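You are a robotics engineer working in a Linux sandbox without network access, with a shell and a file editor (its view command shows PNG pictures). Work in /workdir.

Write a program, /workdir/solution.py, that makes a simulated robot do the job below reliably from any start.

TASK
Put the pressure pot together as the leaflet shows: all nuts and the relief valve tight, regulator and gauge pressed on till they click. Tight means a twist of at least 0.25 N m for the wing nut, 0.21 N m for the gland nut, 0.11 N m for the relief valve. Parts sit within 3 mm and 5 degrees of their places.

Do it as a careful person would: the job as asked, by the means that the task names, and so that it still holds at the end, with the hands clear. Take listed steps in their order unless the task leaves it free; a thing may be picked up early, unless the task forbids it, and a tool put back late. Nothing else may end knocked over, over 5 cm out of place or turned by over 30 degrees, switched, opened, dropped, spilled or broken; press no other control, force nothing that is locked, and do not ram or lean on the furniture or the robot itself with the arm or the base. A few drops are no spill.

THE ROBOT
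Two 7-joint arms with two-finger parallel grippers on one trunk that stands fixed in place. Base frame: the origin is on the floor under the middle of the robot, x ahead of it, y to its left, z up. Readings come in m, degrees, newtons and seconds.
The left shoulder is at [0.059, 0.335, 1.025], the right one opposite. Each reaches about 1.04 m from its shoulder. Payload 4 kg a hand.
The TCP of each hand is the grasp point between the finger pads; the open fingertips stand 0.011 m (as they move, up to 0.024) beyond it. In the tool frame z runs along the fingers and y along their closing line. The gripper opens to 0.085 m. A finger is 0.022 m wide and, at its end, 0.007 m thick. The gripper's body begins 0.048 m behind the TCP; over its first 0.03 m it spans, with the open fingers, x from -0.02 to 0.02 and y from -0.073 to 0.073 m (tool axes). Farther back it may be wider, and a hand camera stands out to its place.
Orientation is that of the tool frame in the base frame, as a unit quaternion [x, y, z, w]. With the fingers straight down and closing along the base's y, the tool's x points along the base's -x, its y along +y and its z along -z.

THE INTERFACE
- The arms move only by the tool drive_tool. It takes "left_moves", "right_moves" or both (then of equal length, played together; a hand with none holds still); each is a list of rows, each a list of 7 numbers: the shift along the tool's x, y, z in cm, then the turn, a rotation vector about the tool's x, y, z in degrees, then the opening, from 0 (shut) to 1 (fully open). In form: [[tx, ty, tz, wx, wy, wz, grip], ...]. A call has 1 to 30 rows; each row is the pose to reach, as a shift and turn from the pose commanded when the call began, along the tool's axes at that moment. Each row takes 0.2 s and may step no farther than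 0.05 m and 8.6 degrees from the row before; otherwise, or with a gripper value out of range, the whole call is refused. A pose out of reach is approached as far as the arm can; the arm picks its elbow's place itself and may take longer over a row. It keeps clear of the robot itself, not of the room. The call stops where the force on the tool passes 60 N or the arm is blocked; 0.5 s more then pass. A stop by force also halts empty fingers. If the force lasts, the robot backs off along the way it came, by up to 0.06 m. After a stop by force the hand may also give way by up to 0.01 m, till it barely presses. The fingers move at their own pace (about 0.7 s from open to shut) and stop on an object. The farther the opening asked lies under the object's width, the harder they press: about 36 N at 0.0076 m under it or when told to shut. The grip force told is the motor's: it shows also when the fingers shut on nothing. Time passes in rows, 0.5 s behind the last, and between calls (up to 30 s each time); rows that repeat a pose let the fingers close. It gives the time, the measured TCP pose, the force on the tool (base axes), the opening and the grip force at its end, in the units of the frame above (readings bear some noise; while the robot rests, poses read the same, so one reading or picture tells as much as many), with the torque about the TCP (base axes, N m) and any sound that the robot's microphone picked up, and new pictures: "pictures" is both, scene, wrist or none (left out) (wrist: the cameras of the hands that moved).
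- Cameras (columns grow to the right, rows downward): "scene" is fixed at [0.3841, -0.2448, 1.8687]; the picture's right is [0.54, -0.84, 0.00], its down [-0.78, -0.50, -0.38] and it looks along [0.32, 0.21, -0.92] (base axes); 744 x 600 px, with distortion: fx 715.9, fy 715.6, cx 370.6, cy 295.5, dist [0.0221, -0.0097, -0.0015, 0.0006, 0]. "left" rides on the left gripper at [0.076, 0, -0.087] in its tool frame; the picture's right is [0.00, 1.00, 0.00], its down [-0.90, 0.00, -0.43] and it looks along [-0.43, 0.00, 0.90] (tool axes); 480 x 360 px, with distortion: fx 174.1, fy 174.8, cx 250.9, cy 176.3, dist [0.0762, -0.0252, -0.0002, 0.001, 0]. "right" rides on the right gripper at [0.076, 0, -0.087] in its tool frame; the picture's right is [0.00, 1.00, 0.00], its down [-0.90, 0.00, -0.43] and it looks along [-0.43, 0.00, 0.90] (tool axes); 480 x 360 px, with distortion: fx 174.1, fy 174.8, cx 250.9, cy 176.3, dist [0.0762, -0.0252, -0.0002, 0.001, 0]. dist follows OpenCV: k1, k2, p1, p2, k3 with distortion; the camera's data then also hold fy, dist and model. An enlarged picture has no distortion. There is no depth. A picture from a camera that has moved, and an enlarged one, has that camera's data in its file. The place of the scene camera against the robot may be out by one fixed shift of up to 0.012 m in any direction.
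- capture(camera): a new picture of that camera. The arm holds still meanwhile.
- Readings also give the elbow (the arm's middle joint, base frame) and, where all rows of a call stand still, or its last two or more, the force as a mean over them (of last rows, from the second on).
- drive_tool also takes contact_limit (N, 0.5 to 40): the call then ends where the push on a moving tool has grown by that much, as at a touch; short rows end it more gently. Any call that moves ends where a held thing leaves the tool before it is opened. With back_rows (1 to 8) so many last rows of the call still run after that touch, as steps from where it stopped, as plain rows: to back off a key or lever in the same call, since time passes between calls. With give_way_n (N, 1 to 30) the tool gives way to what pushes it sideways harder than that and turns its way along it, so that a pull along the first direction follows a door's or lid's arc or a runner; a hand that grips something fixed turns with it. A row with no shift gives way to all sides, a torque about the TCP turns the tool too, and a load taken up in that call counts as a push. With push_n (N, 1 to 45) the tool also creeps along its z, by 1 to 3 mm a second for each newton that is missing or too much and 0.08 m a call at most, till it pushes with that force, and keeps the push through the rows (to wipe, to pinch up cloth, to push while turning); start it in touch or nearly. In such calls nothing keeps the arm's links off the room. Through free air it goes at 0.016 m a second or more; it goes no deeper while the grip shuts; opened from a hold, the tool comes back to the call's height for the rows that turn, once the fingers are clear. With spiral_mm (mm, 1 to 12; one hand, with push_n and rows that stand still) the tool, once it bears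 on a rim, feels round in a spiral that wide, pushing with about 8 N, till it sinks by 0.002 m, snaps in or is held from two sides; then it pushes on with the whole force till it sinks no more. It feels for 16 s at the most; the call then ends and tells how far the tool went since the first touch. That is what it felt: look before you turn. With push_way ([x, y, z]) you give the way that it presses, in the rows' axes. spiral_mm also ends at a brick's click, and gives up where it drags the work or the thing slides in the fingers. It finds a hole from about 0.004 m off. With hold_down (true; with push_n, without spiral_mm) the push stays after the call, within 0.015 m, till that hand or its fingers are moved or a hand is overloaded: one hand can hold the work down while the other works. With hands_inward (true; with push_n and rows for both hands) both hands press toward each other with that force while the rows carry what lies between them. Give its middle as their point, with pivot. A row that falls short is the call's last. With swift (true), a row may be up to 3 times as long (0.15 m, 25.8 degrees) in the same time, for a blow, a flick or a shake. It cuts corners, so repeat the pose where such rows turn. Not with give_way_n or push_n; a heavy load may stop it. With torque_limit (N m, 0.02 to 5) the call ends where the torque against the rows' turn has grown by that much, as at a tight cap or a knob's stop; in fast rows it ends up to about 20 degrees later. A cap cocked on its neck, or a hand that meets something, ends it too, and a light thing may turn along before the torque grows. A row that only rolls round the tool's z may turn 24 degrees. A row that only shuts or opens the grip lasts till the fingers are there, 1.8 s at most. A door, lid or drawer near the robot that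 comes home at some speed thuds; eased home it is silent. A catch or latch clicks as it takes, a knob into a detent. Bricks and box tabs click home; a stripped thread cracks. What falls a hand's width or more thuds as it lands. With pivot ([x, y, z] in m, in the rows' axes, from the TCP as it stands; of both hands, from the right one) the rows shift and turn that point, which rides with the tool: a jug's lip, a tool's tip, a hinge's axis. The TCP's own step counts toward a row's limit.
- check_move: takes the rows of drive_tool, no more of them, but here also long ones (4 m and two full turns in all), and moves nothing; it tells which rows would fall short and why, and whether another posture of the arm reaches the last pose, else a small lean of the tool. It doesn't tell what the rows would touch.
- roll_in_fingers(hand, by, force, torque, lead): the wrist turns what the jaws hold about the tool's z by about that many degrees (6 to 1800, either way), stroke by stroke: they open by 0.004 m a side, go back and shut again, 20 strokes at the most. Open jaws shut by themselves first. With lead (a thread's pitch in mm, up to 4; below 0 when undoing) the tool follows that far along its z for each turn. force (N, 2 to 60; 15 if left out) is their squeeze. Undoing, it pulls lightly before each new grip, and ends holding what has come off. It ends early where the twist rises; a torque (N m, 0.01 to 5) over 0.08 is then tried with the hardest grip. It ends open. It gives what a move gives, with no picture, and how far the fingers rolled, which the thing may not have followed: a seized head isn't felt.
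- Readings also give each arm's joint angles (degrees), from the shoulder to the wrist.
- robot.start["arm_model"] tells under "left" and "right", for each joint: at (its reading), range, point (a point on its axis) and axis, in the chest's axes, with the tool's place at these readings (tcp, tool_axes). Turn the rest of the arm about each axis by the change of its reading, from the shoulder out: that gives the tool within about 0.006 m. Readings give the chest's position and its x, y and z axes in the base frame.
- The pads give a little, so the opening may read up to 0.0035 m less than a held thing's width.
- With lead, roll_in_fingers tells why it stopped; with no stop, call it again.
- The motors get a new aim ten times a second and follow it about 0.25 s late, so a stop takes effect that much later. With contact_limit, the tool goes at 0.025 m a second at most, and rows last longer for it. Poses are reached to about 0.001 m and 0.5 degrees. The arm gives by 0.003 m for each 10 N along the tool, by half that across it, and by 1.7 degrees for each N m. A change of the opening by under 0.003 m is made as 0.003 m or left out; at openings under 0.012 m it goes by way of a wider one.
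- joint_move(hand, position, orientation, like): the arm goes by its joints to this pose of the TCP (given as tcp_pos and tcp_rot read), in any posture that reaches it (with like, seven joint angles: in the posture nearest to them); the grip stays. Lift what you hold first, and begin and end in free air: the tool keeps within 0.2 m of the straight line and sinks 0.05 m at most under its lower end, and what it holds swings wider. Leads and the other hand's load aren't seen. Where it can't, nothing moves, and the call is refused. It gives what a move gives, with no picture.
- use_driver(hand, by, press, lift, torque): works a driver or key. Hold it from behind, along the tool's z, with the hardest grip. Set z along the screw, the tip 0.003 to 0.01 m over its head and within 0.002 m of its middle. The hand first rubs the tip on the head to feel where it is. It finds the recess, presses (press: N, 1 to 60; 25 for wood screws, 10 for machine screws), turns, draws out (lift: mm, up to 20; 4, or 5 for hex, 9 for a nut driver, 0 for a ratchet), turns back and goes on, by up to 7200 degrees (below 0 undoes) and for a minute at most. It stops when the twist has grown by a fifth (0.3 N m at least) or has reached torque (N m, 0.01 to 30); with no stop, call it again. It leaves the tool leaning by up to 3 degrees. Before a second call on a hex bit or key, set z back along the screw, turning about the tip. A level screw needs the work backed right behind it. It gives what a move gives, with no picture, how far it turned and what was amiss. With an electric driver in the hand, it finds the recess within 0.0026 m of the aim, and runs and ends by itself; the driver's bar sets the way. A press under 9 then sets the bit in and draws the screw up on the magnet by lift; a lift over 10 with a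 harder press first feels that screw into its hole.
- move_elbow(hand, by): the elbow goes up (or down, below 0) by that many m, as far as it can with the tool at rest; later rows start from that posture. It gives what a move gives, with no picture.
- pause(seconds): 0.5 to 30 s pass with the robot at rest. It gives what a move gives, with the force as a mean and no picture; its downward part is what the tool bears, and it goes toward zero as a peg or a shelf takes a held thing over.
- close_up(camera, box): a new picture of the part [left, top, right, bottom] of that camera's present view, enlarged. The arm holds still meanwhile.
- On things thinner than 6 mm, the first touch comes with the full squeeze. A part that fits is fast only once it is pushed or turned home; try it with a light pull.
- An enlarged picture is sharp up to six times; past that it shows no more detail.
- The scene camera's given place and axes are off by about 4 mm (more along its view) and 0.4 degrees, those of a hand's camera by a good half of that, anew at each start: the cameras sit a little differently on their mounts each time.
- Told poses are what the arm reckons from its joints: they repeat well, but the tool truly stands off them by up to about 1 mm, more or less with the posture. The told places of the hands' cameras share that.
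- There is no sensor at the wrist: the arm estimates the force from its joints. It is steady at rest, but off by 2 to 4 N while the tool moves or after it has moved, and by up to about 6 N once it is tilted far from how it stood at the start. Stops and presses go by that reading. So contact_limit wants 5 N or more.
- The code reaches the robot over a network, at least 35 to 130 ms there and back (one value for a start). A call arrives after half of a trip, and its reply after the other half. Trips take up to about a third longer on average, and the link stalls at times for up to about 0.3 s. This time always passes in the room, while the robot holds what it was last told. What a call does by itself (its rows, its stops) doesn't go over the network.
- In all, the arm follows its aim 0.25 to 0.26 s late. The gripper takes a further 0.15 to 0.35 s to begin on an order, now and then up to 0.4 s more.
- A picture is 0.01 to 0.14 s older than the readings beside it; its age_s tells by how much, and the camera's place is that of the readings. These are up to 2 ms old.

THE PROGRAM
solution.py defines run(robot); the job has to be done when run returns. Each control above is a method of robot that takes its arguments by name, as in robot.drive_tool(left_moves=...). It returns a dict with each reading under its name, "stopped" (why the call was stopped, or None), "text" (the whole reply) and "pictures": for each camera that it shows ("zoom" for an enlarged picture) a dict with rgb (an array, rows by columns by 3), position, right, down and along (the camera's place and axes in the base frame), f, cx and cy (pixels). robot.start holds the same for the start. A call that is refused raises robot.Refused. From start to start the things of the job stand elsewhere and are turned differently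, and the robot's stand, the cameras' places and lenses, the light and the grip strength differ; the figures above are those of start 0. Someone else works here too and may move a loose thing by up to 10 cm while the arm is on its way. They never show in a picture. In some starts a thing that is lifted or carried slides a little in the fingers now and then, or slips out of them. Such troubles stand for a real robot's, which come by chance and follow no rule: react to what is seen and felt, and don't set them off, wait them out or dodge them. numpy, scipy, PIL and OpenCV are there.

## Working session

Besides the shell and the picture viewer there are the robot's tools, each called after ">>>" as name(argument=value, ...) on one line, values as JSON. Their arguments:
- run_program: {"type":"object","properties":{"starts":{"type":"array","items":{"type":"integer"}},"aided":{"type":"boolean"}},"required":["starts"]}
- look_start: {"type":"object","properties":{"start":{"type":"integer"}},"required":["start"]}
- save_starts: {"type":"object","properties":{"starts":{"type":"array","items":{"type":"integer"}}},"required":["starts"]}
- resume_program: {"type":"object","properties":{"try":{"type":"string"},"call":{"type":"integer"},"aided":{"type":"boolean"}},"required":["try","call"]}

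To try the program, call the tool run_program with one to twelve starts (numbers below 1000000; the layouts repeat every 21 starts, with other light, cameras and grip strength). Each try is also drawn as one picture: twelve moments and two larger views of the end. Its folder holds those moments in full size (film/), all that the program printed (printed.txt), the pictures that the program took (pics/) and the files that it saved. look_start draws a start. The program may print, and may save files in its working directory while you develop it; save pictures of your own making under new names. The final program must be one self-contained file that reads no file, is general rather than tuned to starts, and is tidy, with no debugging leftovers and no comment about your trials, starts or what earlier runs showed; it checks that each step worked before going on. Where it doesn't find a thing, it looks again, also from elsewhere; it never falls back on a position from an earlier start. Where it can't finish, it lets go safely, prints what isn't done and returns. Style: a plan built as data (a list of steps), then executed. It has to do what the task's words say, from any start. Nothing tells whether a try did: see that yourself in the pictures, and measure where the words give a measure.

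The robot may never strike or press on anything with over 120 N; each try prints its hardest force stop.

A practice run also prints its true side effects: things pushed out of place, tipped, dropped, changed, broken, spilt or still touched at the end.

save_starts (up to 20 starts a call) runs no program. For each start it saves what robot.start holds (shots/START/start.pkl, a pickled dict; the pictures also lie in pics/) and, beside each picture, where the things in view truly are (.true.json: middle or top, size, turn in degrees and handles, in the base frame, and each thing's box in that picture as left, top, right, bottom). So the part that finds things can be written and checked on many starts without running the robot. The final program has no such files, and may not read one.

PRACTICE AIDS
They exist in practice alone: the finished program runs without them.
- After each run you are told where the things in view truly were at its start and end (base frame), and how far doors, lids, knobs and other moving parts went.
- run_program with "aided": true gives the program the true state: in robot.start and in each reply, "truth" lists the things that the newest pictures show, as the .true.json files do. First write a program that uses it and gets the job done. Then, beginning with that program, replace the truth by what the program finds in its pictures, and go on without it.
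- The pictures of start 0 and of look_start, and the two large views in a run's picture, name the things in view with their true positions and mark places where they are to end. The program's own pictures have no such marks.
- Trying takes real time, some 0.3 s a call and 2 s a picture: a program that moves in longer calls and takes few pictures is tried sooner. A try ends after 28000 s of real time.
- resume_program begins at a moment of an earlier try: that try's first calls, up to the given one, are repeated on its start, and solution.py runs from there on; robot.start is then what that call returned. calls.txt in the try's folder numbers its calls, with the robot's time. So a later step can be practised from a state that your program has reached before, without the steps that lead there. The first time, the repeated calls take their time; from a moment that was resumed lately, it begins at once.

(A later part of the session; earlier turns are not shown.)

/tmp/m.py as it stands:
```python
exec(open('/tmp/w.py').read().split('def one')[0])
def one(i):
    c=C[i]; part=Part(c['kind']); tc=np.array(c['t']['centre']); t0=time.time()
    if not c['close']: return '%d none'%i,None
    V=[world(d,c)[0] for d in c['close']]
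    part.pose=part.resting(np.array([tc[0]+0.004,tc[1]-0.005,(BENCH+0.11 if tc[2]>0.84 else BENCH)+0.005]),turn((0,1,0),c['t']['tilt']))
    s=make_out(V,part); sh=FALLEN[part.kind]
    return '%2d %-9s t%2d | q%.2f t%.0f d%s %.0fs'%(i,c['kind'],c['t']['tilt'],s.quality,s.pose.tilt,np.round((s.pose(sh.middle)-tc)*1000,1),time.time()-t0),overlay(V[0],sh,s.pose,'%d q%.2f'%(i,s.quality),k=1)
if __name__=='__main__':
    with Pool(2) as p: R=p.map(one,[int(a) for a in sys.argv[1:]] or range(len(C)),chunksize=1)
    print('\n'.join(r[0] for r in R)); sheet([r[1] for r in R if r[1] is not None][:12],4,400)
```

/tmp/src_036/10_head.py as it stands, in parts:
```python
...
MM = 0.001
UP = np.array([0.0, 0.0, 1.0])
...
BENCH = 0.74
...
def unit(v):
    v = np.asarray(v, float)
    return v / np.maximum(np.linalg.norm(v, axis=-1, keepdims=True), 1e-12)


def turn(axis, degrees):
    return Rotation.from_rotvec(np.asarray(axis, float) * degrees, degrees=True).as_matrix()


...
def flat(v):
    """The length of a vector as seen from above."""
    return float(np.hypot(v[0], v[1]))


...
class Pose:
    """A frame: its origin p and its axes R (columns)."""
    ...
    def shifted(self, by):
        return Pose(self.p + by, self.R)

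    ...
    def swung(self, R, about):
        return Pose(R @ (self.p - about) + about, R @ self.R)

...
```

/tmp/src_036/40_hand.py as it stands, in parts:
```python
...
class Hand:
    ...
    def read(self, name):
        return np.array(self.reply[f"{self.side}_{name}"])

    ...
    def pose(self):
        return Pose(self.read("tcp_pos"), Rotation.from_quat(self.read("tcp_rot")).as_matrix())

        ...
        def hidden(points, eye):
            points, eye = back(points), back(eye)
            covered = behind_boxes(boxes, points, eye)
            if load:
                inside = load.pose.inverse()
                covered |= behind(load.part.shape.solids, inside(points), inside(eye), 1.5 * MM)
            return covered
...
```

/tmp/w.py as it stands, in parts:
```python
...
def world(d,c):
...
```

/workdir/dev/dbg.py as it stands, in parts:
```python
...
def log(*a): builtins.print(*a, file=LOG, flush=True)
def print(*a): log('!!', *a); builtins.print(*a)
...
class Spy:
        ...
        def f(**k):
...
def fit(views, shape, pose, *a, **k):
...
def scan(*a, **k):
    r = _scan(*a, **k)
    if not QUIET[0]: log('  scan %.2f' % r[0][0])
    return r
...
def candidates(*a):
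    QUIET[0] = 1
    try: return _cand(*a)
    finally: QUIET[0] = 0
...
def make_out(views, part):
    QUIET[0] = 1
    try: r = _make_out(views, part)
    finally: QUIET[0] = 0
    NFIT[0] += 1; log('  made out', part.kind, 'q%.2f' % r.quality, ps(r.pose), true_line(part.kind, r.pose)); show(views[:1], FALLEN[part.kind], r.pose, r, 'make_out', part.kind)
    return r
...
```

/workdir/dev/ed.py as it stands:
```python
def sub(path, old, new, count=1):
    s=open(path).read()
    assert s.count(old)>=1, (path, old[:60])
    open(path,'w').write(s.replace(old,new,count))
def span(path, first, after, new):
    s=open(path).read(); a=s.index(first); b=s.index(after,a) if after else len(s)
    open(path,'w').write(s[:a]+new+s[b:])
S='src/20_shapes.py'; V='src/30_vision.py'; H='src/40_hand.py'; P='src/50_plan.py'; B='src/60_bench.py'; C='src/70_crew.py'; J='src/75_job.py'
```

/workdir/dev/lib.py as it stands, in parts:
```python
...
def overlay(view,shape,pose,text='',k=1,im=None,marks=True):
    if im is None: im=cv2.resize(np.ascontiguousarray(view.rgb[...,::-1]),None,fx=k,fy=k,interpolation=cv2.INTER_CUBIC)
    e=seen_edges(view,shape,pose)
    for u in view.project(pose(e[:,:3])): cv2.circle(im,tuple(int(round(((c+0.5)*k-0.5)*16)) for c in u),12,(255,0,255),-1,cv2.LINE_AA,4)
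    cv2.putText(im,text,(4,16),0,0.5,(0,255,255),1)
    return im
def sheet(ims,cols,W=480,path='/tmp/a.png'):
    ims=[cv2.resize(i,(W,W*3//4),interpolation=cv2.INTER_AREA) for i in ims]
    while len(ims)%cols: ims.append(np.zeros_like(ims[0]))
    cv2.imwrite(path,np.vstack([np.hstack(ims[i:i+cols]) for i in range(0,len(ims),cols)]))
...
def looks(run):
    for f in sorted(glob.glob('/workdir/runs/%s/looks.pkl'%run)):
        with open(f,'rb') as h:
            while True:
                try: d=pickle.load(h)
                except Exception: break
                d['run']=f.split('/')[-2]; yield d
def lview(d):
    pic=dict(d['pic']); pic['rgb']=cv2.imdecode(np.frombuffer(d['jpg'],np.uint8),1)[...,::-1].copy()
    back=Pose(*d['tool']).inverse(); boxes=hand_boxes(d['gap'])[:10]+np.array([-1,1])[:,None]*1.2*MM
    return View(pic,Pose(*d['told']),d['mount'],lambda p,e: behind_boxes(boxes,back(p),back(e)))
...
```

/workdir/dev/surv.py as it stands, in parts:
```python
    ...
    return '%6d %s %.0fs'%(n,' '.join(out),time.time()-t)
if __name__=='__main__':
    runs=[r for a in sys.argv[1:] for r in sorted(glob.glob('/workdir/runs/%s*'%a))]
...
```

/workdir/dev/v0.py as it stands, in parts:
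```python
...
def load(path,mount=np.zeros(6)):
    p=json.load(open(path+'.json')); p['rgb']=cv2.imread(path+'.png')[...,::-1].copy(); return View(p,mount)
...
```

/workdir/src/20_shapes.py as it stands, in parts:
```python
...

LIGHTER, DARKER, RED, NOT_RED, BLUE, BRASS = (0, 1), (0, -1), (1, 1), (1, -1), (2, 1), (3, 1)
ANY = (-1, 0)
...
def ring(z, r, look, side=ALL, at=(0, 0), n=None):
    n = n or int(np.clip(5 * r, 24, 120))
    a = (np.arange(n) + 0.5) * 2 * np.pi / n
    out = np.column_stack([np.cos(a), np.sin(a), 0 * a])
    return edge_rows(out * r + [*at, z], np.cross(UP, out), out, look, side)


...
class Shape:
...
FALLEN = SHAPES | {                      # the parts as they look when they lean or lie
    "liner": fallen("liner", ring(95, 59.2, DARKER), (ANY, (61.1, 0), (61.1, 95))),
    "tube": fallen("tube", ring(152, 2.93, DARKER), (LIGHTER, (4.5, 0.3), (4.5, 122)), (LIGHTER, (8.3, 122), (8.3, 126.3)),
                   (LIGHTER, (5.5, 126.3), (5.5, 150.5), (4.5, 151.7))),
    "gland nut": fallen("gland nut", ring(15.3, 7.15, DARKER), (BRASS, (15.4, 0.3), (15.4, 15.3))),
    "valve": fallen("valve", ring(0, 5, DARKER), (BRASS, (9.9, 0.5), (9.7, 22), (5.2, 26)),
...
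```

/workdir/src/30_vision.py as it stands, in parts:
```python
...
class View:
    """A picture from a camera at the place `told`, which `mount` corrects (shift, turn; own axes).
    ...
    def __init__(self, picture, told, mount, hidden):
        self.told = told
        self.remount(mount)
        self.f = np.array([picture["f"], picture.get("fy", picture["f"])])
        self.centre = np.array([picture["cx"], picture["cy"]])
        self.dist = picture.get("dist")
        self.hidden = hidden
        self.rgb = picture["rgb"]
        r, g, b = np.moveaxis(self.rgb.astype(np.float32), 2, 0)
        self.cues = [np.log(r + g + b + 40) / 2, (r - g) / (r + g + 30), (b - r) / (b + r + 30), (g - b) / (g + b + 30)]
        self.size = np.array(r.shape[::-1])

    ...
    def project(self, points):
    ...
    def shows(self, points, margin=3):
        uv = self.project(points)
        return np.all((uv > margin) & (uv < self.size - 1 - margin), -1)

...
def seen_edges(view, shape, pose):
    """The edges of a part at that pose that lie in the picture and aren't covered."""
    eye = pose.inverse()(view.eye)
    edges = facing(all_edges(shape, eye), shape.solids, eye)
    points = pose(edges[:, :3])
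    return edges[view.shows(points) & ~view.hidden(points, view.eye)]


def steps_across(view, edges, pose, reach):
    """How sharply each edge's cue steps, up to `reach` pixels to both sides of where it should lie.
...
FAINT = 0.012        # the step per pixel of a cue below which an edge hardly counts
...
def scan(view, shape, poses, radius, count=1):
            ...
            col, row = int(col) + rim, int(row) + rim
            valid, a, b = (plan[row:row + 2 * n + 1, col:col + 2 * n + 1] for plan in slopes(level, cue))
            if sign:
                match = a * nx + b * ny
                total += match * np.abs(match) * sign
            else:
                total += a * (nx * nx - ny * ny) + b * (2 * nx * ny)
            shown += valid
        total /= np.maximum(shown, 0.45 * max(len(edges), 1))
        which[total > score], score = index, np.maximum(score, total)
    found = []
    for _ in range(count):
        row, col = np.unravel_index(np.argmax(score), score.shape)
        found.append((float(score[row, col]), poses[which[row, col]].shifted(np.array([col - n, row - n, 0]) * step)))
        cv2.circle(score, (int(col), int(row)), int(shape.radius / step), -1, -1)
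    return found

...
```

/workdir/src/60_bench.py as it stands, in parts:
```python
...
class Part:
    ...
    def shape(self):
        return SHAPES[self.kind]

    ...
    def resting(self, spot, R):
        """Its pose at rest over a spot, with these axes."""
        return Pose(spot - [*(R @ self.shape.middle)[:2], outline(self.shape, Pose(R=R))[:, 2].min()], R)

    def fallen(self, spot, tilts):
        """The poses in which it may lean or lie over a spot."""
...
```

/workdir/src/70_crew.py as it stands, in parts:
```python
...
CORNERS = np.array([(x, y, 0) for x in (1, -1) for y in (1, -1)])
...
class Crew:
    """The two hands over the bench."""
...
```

```bash
cd /workdir; cat > /tmp/t2.py <<'E'
exec(open('/workdir/dev/lib.py').read())
L=[d for d in looks('037_start134')]
C=pickle.load(open('/workdir/dev/cases.pkl','rb'))
ims=[lview(L[i]).rgb[...,::-1] for i in (39,46,58)]
for i in (10,21,32,53,42):
    c=C[i]; print(i,c['t']['centre'],c['t']['tilt'],len(c['wide']),len(c['close']),c['wide'][0]['run'])
    ims.append(lview((c['close'] or c['wide'])[0]).rgb[...,::-1])
ims.append(lview(C[10]['wide'][0]).rgb[...,::-1])
sheet(ims,3,520)
E
OMP_NUM_THREADS=1 python3 /tmp/t2.py
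```

```text
10 [0.649, 0.117, 0.747] 88 1 3 031_start115
21 [0.65, 0.105, 0.747] 88 1 3 031_start116
32 [0.693, 0.067, 0.747] 88 1 3 031_start117
53 [0.649, 0.126, 0.747] 88 1 3 031_start119
42 [0.71, 0.185, 0.816] 0 1 3 031_start118
```

View /tmp/a.png

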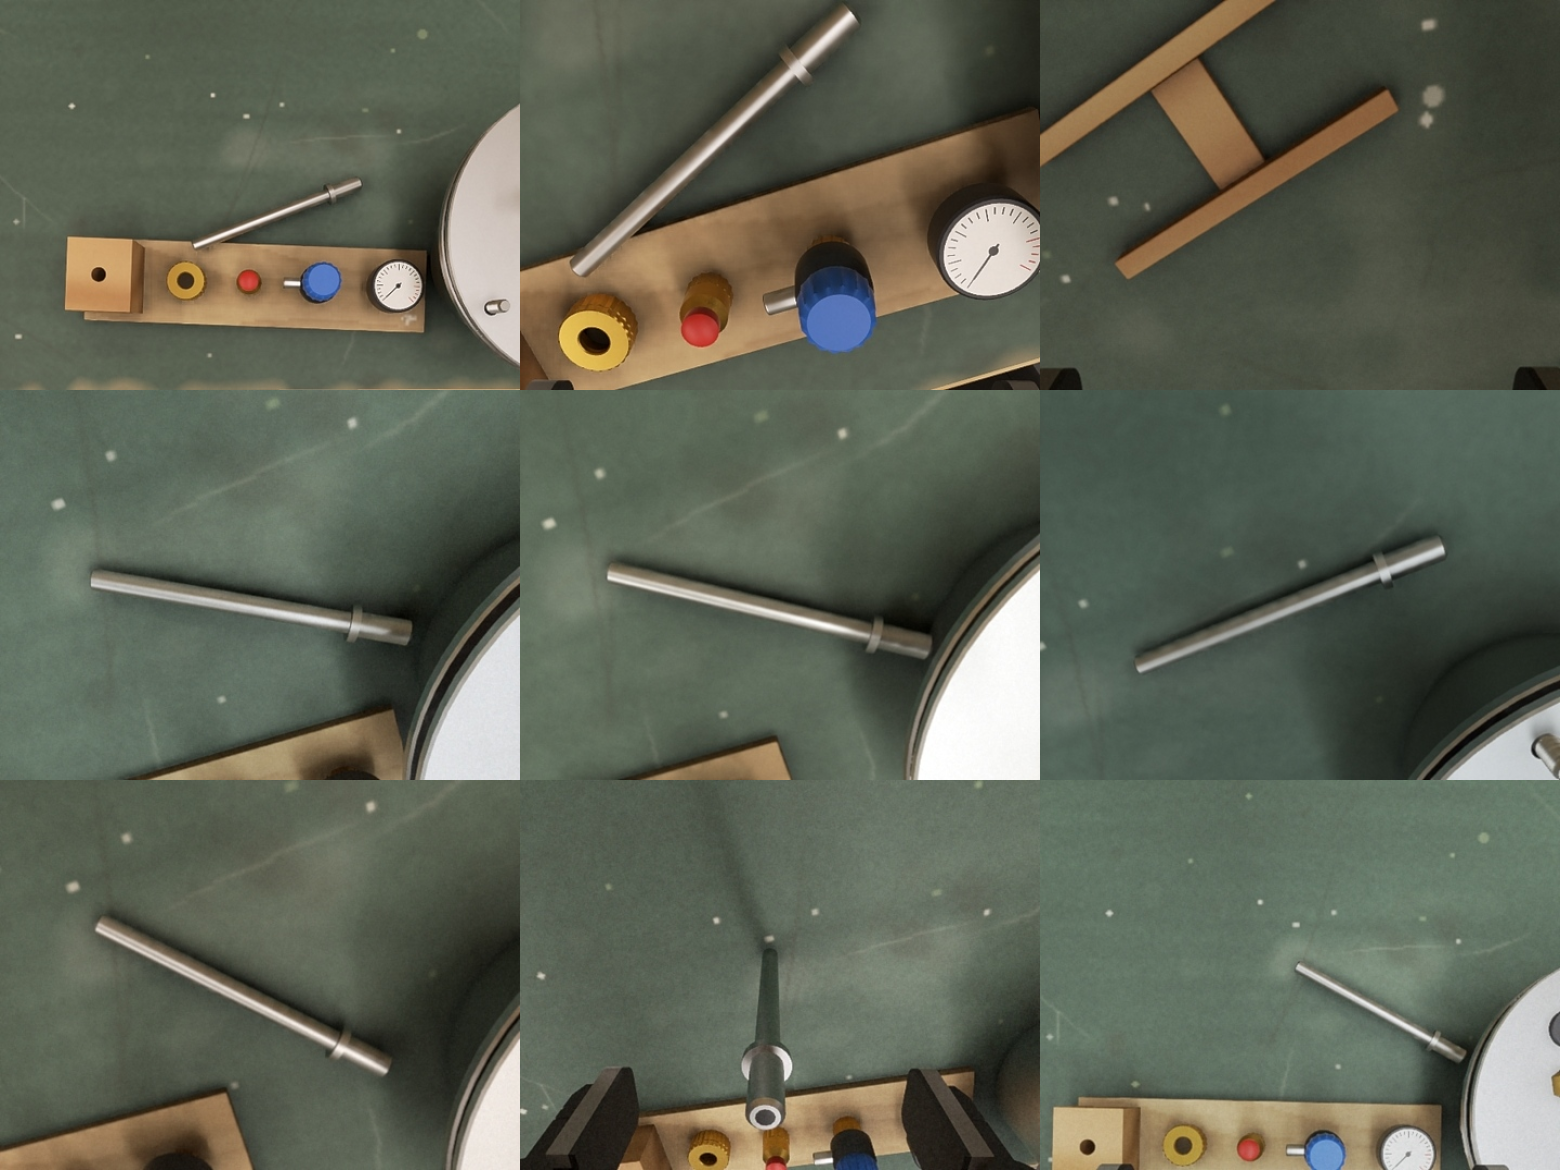

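```bash
cd /workdir; cat > /tmp/t3.py <<'E'
exec(open('/tmp/w.py').read().split('def one')[0])
L=[d for d in looks('037_start134')]
_init=View.__init__
def init(self,*a):
    _init(self,*a); r,g,b=np.moveaxis(self.rgb.astype(np.float32),2,0)
    self.cues.append(np.log(np.maximum(b-0.4*np.abs(r-b),0)+13)/2)
View.__init__=init
PALE=(4,1)
def tube(look,r=4.5): return fallen("tube", ring(152, 2.93, DARKER), (look, (r, 0.3), (r, 122)), (look, (8.3, 122), (8.3, 126.3)), (look, (r+1, 126.3), (r+1, 150.5), (4.5, 151.7)))
W=[(L[39],dict(t=dict(centre=[0.633,0.157,0.751])))]+[(C[i]['wide'][0],C[i]) for i in (10,21,32,53)]
def one(a):
    (d,c),look,r=a; FALLEN['tube']=tube(look,r)
    v,S,pot=world(d,c); part=Part('tube',home=Pose()); tc=np.array(c['t']['centre']); t0=time.time()
    hits=[]
    for k in CORNERS:
        spot=np.array([*tc[:2],BENCH+0.004])+[0.003,0.014,0]+k*0.0625
        hits+=scan(v,FALLEN['tube'],part.fallen(spot,part.tilts),0.0645,count=3)
    out=[]
    for sc,p in sorted(hits,key=lambda h:-h[0])[:4]:
        s=fit([v],FALLEN['tube'].plain,p,(0.005,0.005,0.004,0.1,0.1,0.1))
        out.append('%.2f q%.2f d%.0f t%.0f'%(sc,s.quality,flat(s.pose(UP*0.076)-tc)*1000,s.pose.tilt))
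    return '%s r%.1f '%(look,r)+' | '.join(out)+' %.0fs'%(time.time()-t0)
with Pool(2) as p: print('\n'.join(p.map(one,[(w,l,r) for w in W for l,r in ((LIGHTER,4.5),(PALE,4.5),(PALE,3.5))],chunksize=1)))
E
OMP_NUM_THREADS=1 OPENBLAS_NUM_THREADS=1 python3 /tmp/t3.py
```

```text
(0, 1) r4.5 0.56 q0.63 d86 t62 | 0.55 q0.45 d40 t85 | 0.52 q0.50 d59 t89 | 0.46 q0.36 d104 t62 6s
(4, 1) r4.5 0.46 q0.67 d86 t62 | 0.44 q0.41 d91 t61 | 0.43 q0.42 d92 t64 | 0.42 q0.38 d94 t86 6s
(4, 1) r3.5 0.60 q0.37 d53 t88 | 0.58 q0.59 d113 t61 | 0.58 q0.00 d45 t88 | 0.51 q0.00 d49 t88 5s
(0, 1) r4.5 0.76 q0.52 d30 t62 | 0.75 q0.62 d37 t86 | 0.68 q0.45 d44 t89 | 0.48 q0.39 d112 t62 6s
(4, 1) r4.5 0.76 q0.50 d30 t62 | 0.72 q0.59 d37 t86 | 0.67 q0.43 d44 t90 | 0.51 q0.49 d175 t60 6s
(4, 1) r3.5 0.70 q0.47 d88 t59 | 0.67 q0.57 d75 t58 | 0.66 q0.55 d80 t59 | 0.62 q0.48 d81 t59 5s
(0, 1) r4.5 0.77 q0.61 d23 t91 | 0.74 q0.49 d18 t64 | 0.73 q0.68 d2 t92 | 0.66 q0.67 d1 t92 5s
(4, 1) r4.5 0.76 q0.57 d23 t91 | 0.74 q0.46 d18 t63 | 0.68 q0.64 d2 t92 | 0.60 q0.64 d2 t92 6s
(4, 1) r3.5 0.60 q0.64 d99 t58 | 0.59 q0.67 d105 t58 | 0.59 q0.41 d108 t62 | 0.54 q0.65 d73 t87 5s
(0, 1) r4.5 0.53 q0.40 d69 t89 | 0.49 q0.33 d44 t62 | 0.46 q0.47 d78 t89 | 0.45 q0.40 d153 t61 6s
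(4, 1) r4.5 0.52 q0.38 d69 t89 | 0.49 q0.29 d40 t61 | 0.47 q0.37 d50 t61 | 0.42 q0.41 d74 t88 7s
(4, 1) r3.5 0.72 q0.47 d150 t59 | 0.71 q0.52 d146 t60 | 0.68 q0.53 d162 t57 | 0.48 q0.30 d87 t90 5s
(0, 1) r4.5 0.56 q0.44 d1 t91 | 0.56 q0.34 d69 t88 | 0.54 q0.35 d59 t61 | 0.53 q0.41 d145 t60 6s
(4, 1) r4.5 0.56 q0.36 d70 t89 | 0.54 q0.36 d57 t60 | 0.52 q0.44 d177 t59 | 0.52 q0.39 d173 t59 6s
(4, 1) r3.5 0.70 q0.78 d55 t59 | 0.66 q0.64 d64 t59 | 0.64 q0.57 d96 t90 | 0.63 q0.76 d57 t60 5s
```

```bash
cd /workdir; cat > /tmp/t4.py <<'E'
exec(open('/tmp/t3.py').read().split('def one')[0].replace("/tmp/w.py').read().split('","@@")) if 0 else None
src=open('/tmp/t3.py').read(); exec(src[:src.index('\ndef one')])
ims=[]
for d,c in W[:4]:
  for look,r in ((LIGHTER,4.5),(PALE,3.5)):
    FALLEN['tube']=tube(look,r)
    v,S,pot=world(d,c); part=Part('tube',home=Pose()); tc=np.array(c['t']['centre'])
    spot=np.array([*tc[:2],BENCH+0.004])
    sc,p=scan(v,FALLEN['tube'],part.fallen(spot,[88]),0.01,count=1)[0]
    im=overlay(v,FALLEN['tube'],p,'',k=3); u=(v.project(tc)*3).astype(int)
    im=im[max(u[1]-210,0):u[1]+210,max(u[0]-280,0):u[0]+280].copy(); cv2.putText(im,'%.2f %s'%(sc,look),(4,20),0,0.7,(0,255,255),2); ims.append(im)
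sheet(ims,4,400)
E
OMP_NUM_THREADS=1 OPENBLAS_NUM_THREADS=1 python3 /tmp/t4.py
```

```text
(no output)
```

View /tmp/a.png

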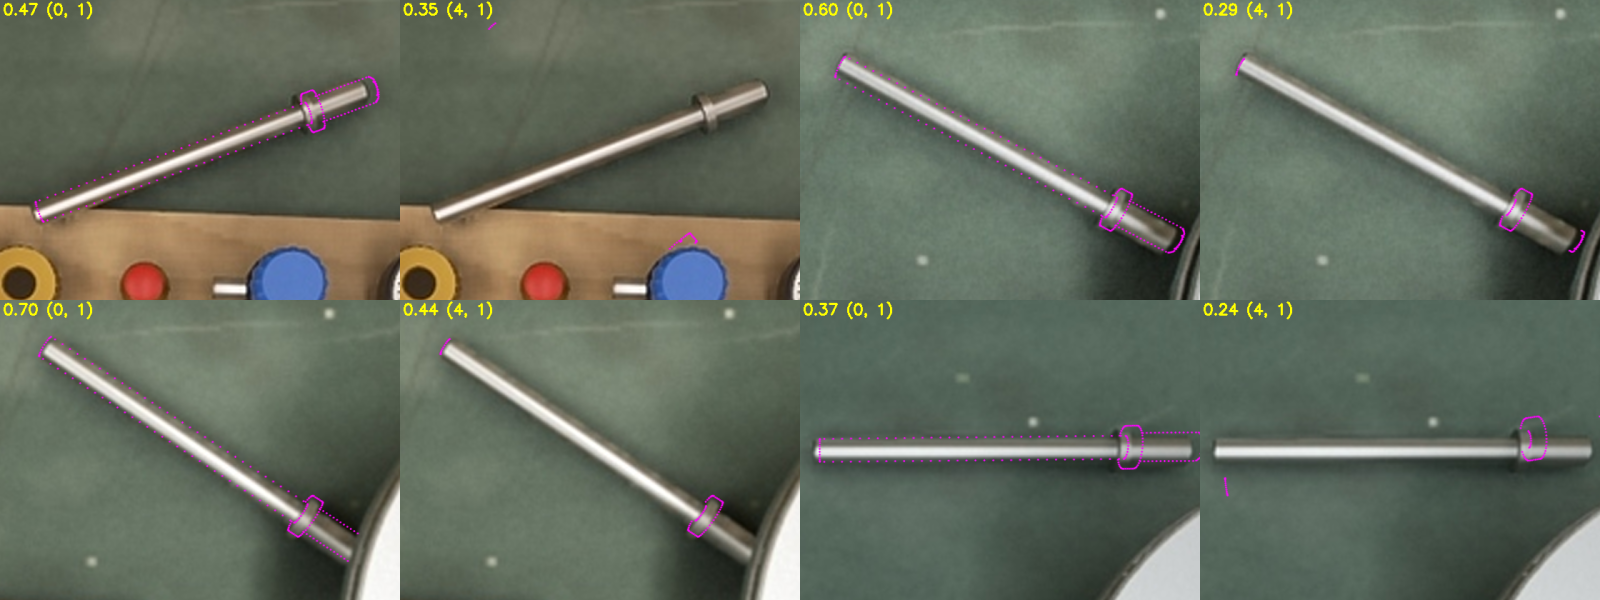

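```bash
cd /workdir; cat > /tmp/t5.py <<'E'
src=open('/tmp/t3.py').read(); exec(src[:src.index('\ndef one')])
def tube(look,r,collar):
    return Shape(ring(152, 2.93, DARKER), [(0,0,r,0,122),(0,0,8.8,122,126),(0,0,r+1,126,152)], profiles=((look, (r, 0.5), (r, 122)), (collar, (8.5, 122), (8.5, 126.3)), (look, (r+1, 126.3), (r+1, 150.5))))
def one(a):
    (d,c),look,r,collar=a; FALLEN['tube']=tube(look,r,collar)
    v,S,pot=world(d,c); part=Part('tube',home=Pose()); tc=np.array(c['t']['centre']); t0=time.time()
    hits=[]
    for k in CORNERS:
        spot=np.array([*tc[:2],BENCH+0.004])+[0.003,0.014,0]+k*0.0625
        hits+=scan(v,FALLEN['tube'],part.fallen(spot,part.tilts),0.0645,count=3)
    out=[]
    for sc,p in sorted(hits,key=lambda h:-h[0])[:5]:
        s=fit([v],FALLEN['tube'].plain,p,(0.005,0.005,0.004,0.1,0.1,0.1))
        out.append('%.2f q%.2f d%3.0f t%.0f'%(sc,s.quality,flat(s.pose(UP*0.076)-tc)*1000,s.pose.tilt))
    return '%s r%.1f %s '%(look,r,collar)+' | '.join(out)
if __name__=='__main__':
  with Pool(2) as p: print('\n'.join(p.map(one,[(w,*o) for w in W for o in ((PALE,3.3,ANY),(PALE,2.7,ANY),(PALE,3.3,PALE))],chunksize=1)))
E
OMP_NUM_THREADS=1 OPENBLAS_NUM_THREADS=1 python3 /tmp/t5.py
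```

```text
(4, 1) r3.3 (-1, 0) 0.51 q0.48 d 13 t59 | 0.50 q0.46 d 12 t60 | 0.49 q0.64 d  1 t90 | 0.48 q0.64 d  1 t90 | 0.45 q0.37 d 27 t60
(4, 1) r2.7 (-1, 0) 0.54 q0.59 d 10 t63 | 0.50 q0.79 d  1 t90 | 0.50 q0.55 d 12 t62 | 0.47 q0.77 d  0 t89 | 0.47 q0.48 d 20 t61
(4, 1) r3.3 (4, 1) 0.48 q0.41 d  0 t86 | 0.46 q0.45 d 31 t88 | 0.44 q0.54 d  1 t89 | 0.44 q0.44 d  8 t91 | 0.43 q0.49 d 13 t60
(4, 1) r3.3 (-1, 0) 0.81 q0.62 d 31 t62 | 0.72 q0.68 d 37 t86 | 0.69 q0.69 d 35 t59 | 0.50 q0.59 d 11 t60 | 0.46 q0.43 d170 t60
(4, 1) r2.7 (-1, 0) 0.82 q0.76 d 25 t61 | 0.74 q0.80 d 37 t85 | 0.71 q0.79 d 33 t62 | 0.50 q0.44 d169 t60 | 0.50 q0.68 d 10 t62
(4, 1) r3.3 (4, 1) 0.82 q0.62 d 31 t62 | 0.77 q0.67 d 37 t87 | 0.68 q0.72 d 39 t60 | 0.52 q0.46 d170 t61 | 0.50 q0.46 d148 t60
(4, 1) r3.3 (-1, 0) 0.81 q0.63 d 20 t61 | 0.74 q0.68 d 27 t92 | 0.72 q0.66 d 26 t61 | 0.65 q0.64 d 12 t61 | 0.55 q0.59 d 13 t61
(4, 1) r2.7 (-1, 0) 0.81 q0.75 d 20 t61 | 0.74 q0.85 d 28 t86 | 0.72 q0.80 d 25 t60 | 0.63 q0.75 d 11 t62 | 0.52 q0.80 d  1 t92
(4, 1) r3.3 (4, 1) 0.81 q0.59 d 20 t60 | 0.74 q0.70 d 28 t87 | 0.73 q0.67 d 27 t61 | 0.61 q0.72 d  1 t92 | 0.57 q0.56 d 10 t63
(4, 1) r3.3 (-1, 0) 0.55 q0.37 d 44 t62 | 0.55 q0.53 d 68 t87 | 0.54 q0.43 d  3 t86 | 0.51 q0.57 d 17 t60 | 0.47 q0.55 d 72 t88
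(4, 1) r2.7 (-1, 0) 0.55 q0.54 d 44 t60 | 0.54 q0.52 d 69 t89 | 0.53 q0.57 d 16 t61 | 0.49 q0.51 d 68 t89 | 0.49 q0.58 d 16 t61
(4, 1) r3.3 (4, 1) 0.56 q0.38 d 44 t62 | 0.55 q0.53 d 68 t88 | 0.52 q0.62 d  1 t91 | 0.52 q0.52 d  1 t86 | 0.47 q0.55 d 72 t88
(4, 1) r3.3 (-1, 0) 0.60 q0.55 d 50 t63 | 0.57 q0.61 d 57 t63 | 0.56 q0.58 d 70 t90 | 0.48 q0.49 d 10 t60 | 0.45 q0.46 d 11 t60
(4, 1) r2.7 (-1, 0) 0.65 q0.61 d 50 t64 | 0.61 q0.69 d 57 t59 | 0.57 q0.59 d  9 t65 | 0.50 q0.58 d 10 t60 | 0.44 q0.52 d 22 t60
(4, 1) r3.3 (4, 1) 0.58 q0.56 d 58 t59 | 0.58 q0.55 d 70 t89 | 0.52 q0.60 d  1 t88 | 0.47 q0.41 d181 t61 | 0.45 q0.43 d138 t60
```

```bash
cd /workdir; cp -r src /tmp/src_037; cat > /tmp/e.py <<'E'
exec(open('dev/ed.py').read())
sub(S,"LIGHTER, DARKER, RED, NOT_RED, BLUE, BRASS = (0, 1), (0, -1), (1, 1), (1, -1), (2, 1), (3, 1)","LIGHTER, DARKER, RED, NOT_RED, BLUE, BRASS, STEEL = (0, 1), (0, -1), (1, 1), (1, -1), (2, 1), (3, 1), (4, 1)")
span(S,'''    "tube": fallen("tube"''','''    "gland nut": fallen''','''    "tube": Shape(ring(152, 2.93, DARKER), [(0, 0, 3, 0, 122), (0, 0, 8.8, 122, 126), (0, 0, 4, 126, 152)],
                  profiles=((STEEL, (3, 0.5), (3, 122)), (STEEL, (8.5, 122), (8.5, 126.3)), (STEEL, (4, 126.3), (4, 151)))),
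''')
sub(V,"(b - r) / (b + r + 30), (g - b) / (g + b + 30)]","(b - r) / (b + r + 30),\n                     (g - b) / (g + b + 30), np.log(np.maximum(b - 0.4 * np.abs(r - b), 0) + 13) / 2]")
sub(V,"np.maximum(shown, 0.45 * max(len(edges), 1))","np.maximum(shown, (0.75 if shape.profiles else 0.45) * max(len(edges), 1))")
E
python3 /tmp/e.py; cat > /tmp/t6.py <<'E'
exec(open('/tmp/w.py').read().split('def one')[0])
L=[d for d in looks('037_start134')]
c0=dict(t=dict(centre=[0.633,0.157,0.751]))
W=[(L[39],c0,[0.636,0.171],0.125),(L[51],c0,[0.615,0.14],0.14),(L[50],c0,[0.615,0.14],0.14),(L[55],c0,[0.615,-0.42],0.14),(L[57],c0,[0.865,-0.42],0.14),(L[54],c0,[0.615,-0.14],0.14)]+[(C[i]['wide'][0],C[i],np.array(C[i]['t']['centre'][:2])+[0.03,-0.02],0.125) for i in (10,21,32,53,42)]
def one(a):
    d,c,m,r=a; v,S,pot=world(d,c); part=Part('tube',home=Pose()); tc=np.array(c['t']['centre']); t0=time.time()
    cr=Crew.__new__(Crew); cr.look=lambda *a: v
    found=sorted(cr.candidates(None,[part],np.array([*m,BENCH]),r),key=lambda f:-f.score)
    return ' | '.join('%.2f t%2.0f d%3.0f'%(f.score,f.pose.tilt,flat(f.middle-tc)*1000) for f in found[:6])+' %.0fs'%(time.time()-t0)
def two(a):
    ids,tc,guess=a; c=dict(t=dict(centre=tc)); part=Part('tube'); V=[world(L[i],c)[0] for i in ids]
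    part.pose=part.resting(np.array([*guess,BENCH+0.003]),turn((0,1,0),88)); s=make_out(V,part)
    return 'q%.2f t%.0f d%s'%(s.quality,s.pose.tilt,np.round((s.pose(UP*0.076)-tc)*1000,1))
with Pool(2) as p:
    print('\n'.join(p.map(one,W,chunksize=1))); tc=np.array([0.633,0.157,0.751])
    print('\n'.join(p.map(two,[((40,41,42),tc,(0.593,0.084)),((43,44,45),tc,(0.6,0.108)),((46,47,48),tc,(0.6,0.135)),((58,59,60),tc,(0.756,-0.443)),((95,96,97),tc,(0.485,0.004)),((77,78,79),tc,(0.609,-0.243))],chunksize=1)))
E
export OMP_NUM_THREADS=1 OPENBLAS_NUM_THREADS=1; python3 /tmp/t6.py; python3 /tmp/m.py 10 21 32 53 42
```

```text
0.27 t90 d  1 | 0.26 t90 d  1 | 0.23 t 0 d 75 | 0.21 t58 d 45 | 0.21 t61 d 12 | 0.21 t 0 d 72 7s
0.19 t 0 d103 | 0.18 t60 d 68 | 0.17 t59 d101 7s
0.31 t 0 d148 | 0.27 t 0 d149 | 0.22 t61 d  5 | 0.22 t90 d 31 | 0.21 t 0 d103 | 0.21 t 0 d 79 7s
0.43 t 0 d439 | 0.18 t 0 d545 7s
0.17 t61 d571 | 0.15 t88 d593 | 0.14 t88 d606 9s
0.41 t 0 d439 | 0.33 t 0 d405 | 0.33 t 0 d397 | 0.26 t 0 d174 | 0.20 t 0 d174 | 0.10 t 0 d230 7s
0.39 t89 d  2 | 0.35 t90 d 11 | 0.33 t62 d 29 | 0.32 t61 d 10 | 0.31 t84 d 22 | 0.30 t87 d 36 7s
0.50 t92 d  1 | 0.37 t64 d 10 | 0.36 t85 d 28 | 0.36 t 0 d 90 | 0.29 t64 d  9 | 0.28 t96 d 99 7s
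0.29 t90 d  1 | 0.19 t60 d 13 | 0.15 t60 d 25 | 0.13 t60 d 20 | 0.13 t90 d 47 | 0.12 t89 d 40 8s
0.38 t 0 d114 | 0.33 t88 d  2 | 0.23 t63 d 39 | 0.21 t63 d 39 | 0.21 t63 d  9 | 0.20 t86 d 48 7s
0.69 t 0 d  1 6s
q0.44 t90 d[-30.6 -48.6  -2.7]
q0.40 t87 d[  3.8 -14.8   1.3]
q0.48 t91 d[-1.   0.   0.2]
q0.31 t86 d[ 129.6 -600.5   18.3]
q0.35 t87 d[-151.7 -179.2  -13.2]
q0.40 t89 d[ -23.5 -412.1   -2.9]
10 tube      t88 | q0.45 t90 d[-1.6 -2.6  4.6] 8s
21 tube      t88 | q0.48 t86 d[0.7 0.7 2.6] 8s
32 tube      t88 | q0.49 t88 d[ 0.8 -0.3  2.1] 9s
53 tube      t88 | q0.49 t88 d[-1.  -0.4  1.6] 9s
42 tube      t 0 | q0.90 t0 d[-0.   1.2  0.4] 8s
```

```bash
cd /workdir; cat > /tmp/t7.py <<'E'
exec(open('/tmp/w.py').read().split('def one')[0])
L=[d for d in looks('037_start134')]
def gleam(view, pose):
    axis = pose(np.outer(np.linspace(3, 149, 40), UP) * MM)
    shown = view.shows(axis, 10) & ~view.hidden(axis, view.eye)
    uv = view.project(axis + np.multiply.outer([-8, -2, 0, 2, 8], unit(np.cross(pose.R[:, 2], axis - view.eye))) * MM)
    pale = map_coordinates(view.cues[4], [uv[..., 1], uv[..., 0]], order=1, mode="nearest")
    c=pale[1:4].max(0) - np.maximum(pale[0], pale[4])
    return '%.2f/%.2f(%.2f)'%(np.mean((c > 0.08)&shown), shown.mean(), np.median(c))
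def support(views,shape,pose,slack=1.5):
    t=0
    for view in views:
        edges = seen_edges(view, shape, pose)
        if len(edges):
            _, _, offsets, step = steps_across(view, edges, pose, slack)
            step = np.maximum((step * np.exp(-0.25 * (offsets / slack) ** 2)).max(1), 0)
            t+=np.sum(step / (step + 3 * FAINT) - 0.25)
    return t
def two(a):
    V,tc,guess=a; part=Part('tube'); c=dict(t=dict(centre=tc)); V=[world(d,c)[0] for d in V]
    part.pose=part.resting(np.array([*guess,BENCH+0.003]),turn((0,1,0),88)); s=make_out(V,part); p=s.pose; sh=FALLEN['tube']
    fl=p.swung(turn(unit(np.cross(p.R[:,2],np.cross(UP,p.R[:,2]))),180),p(UP*0.076)); out=''
    for q in (p,fl):
        S=[support(V,sh,q.shifted(q.R[:,2]*k*MM),3) for k in range(-60,61,2)]; out+=' best %.0f at %d (med %.0f)'%(max(S),np.argmax(S)*2-60,np.median(S))
    return 'q%.2f t%.0f d%s'%(s.quality,s.pose.tilt,np.round((s.pose(UP*0.076)-tc)*1000))+out+' '+' '.join(gleam(v,p) for v in V)
tc=np.array([0.633,0.157,0.751])
T=[([L[i] for i in ids],tc,g) for ids,g in [((40,41,42),(0.593,0.084)),((43,44,45),(0.6,0.108)),((46,47,48),(0.6,0.135)),((58,59,60),(0.756,-0.443)),((95,96,97),(0.485,0.004)),((77,78,79),(0.609,-0.243))]]
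T+=[(C[i]['close'],np.array(C[i]['t']['centre']),np.array(C[i]['t']['centre'][:2])+[0.01,0.02]) for i in (10,21,32,53)]
with Pool(2) as p: print('\n'.join(p.map(two,T,chunksize=1)))
E
export OMP_NUM_THREADS=1 OPENBLAS_NUM_THREADS=1; python3 /tmp/t7.py
```

```text
q0.44 t90 d[-31. -49.  -3.] best 83 at 4 (med 56) best 69 at 20 (med 56) 0.30/0.88(0.05) 0.25/0.70(0.05) 0.47/1.00(0.08)
q0.40 t87 d[  4. -15.   1.] best 159 at 16 (med 117) best 205 at -16 (med 77) 0.90/1.00(0.55) 0.90/1.00(0.47) 0.82/0.93(0.49)
q0.48 t91 d[-1.  0.  0.] best 208 at 0 (med 82) best 179 at 0 (med 108) 1.00/1.00(0.54) 1.00/1.00(0.54) 1.00/1.00(0.43)
q0.31 t86 d[ 130. -601.   18.] best 39 at 0 (med 20) best 56 at -26 (med 31) 0.05/1.00(-0.01) 0.00/1.00(-0.11) 0.05/1.00(-0.02)
q0.35 t87 d[-152. -179.  -13.] best 80 at 0 (med 61) best 72 at 40 (med 46) 0.05/0.90(-0.00) 0.38/0.97(0.07) 0.23/1.00(0.05)
q0.40 t89 d[ -23. -412.   -3.] best 97 at 0 (med 52) best 71 at 2 (med 46) 0.28/1.00(0.04) 0.17/1.00(0.04) 0.45/1.00(0.08)
q0.49 t88 d[-0. -1. -0.] best 197 at 0 (med 99) best 138 at 0 (med 79) 1.00/1.00(0.37) 0.80/0.80(0.40) 1.00/1.00(0.45)
q0.47 t87 d[-0.  0.  1.] best 194 at 2 (med 93) best 126 at 0 (med 70) 1.00/1.00(0.43) 0.70/0.70(0.45) 1.00/1.00(0.52)
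q0.49 t88 d[ 1. -0.  2.] best 204 at 0 (med 63) best 137 at 0 (med 66) 1.00/1.00(0.40) 1.00/1.00(0.41) 1.00/1.00(0.46)
q0.49 t88 d[-1. -0.  1.] best 205 at 0 (med 96) best 153 at 0 (med 81) 1.00/1.00(0.46) 0.97/0.97(0.46) 1.00/1.00(0.53)
```

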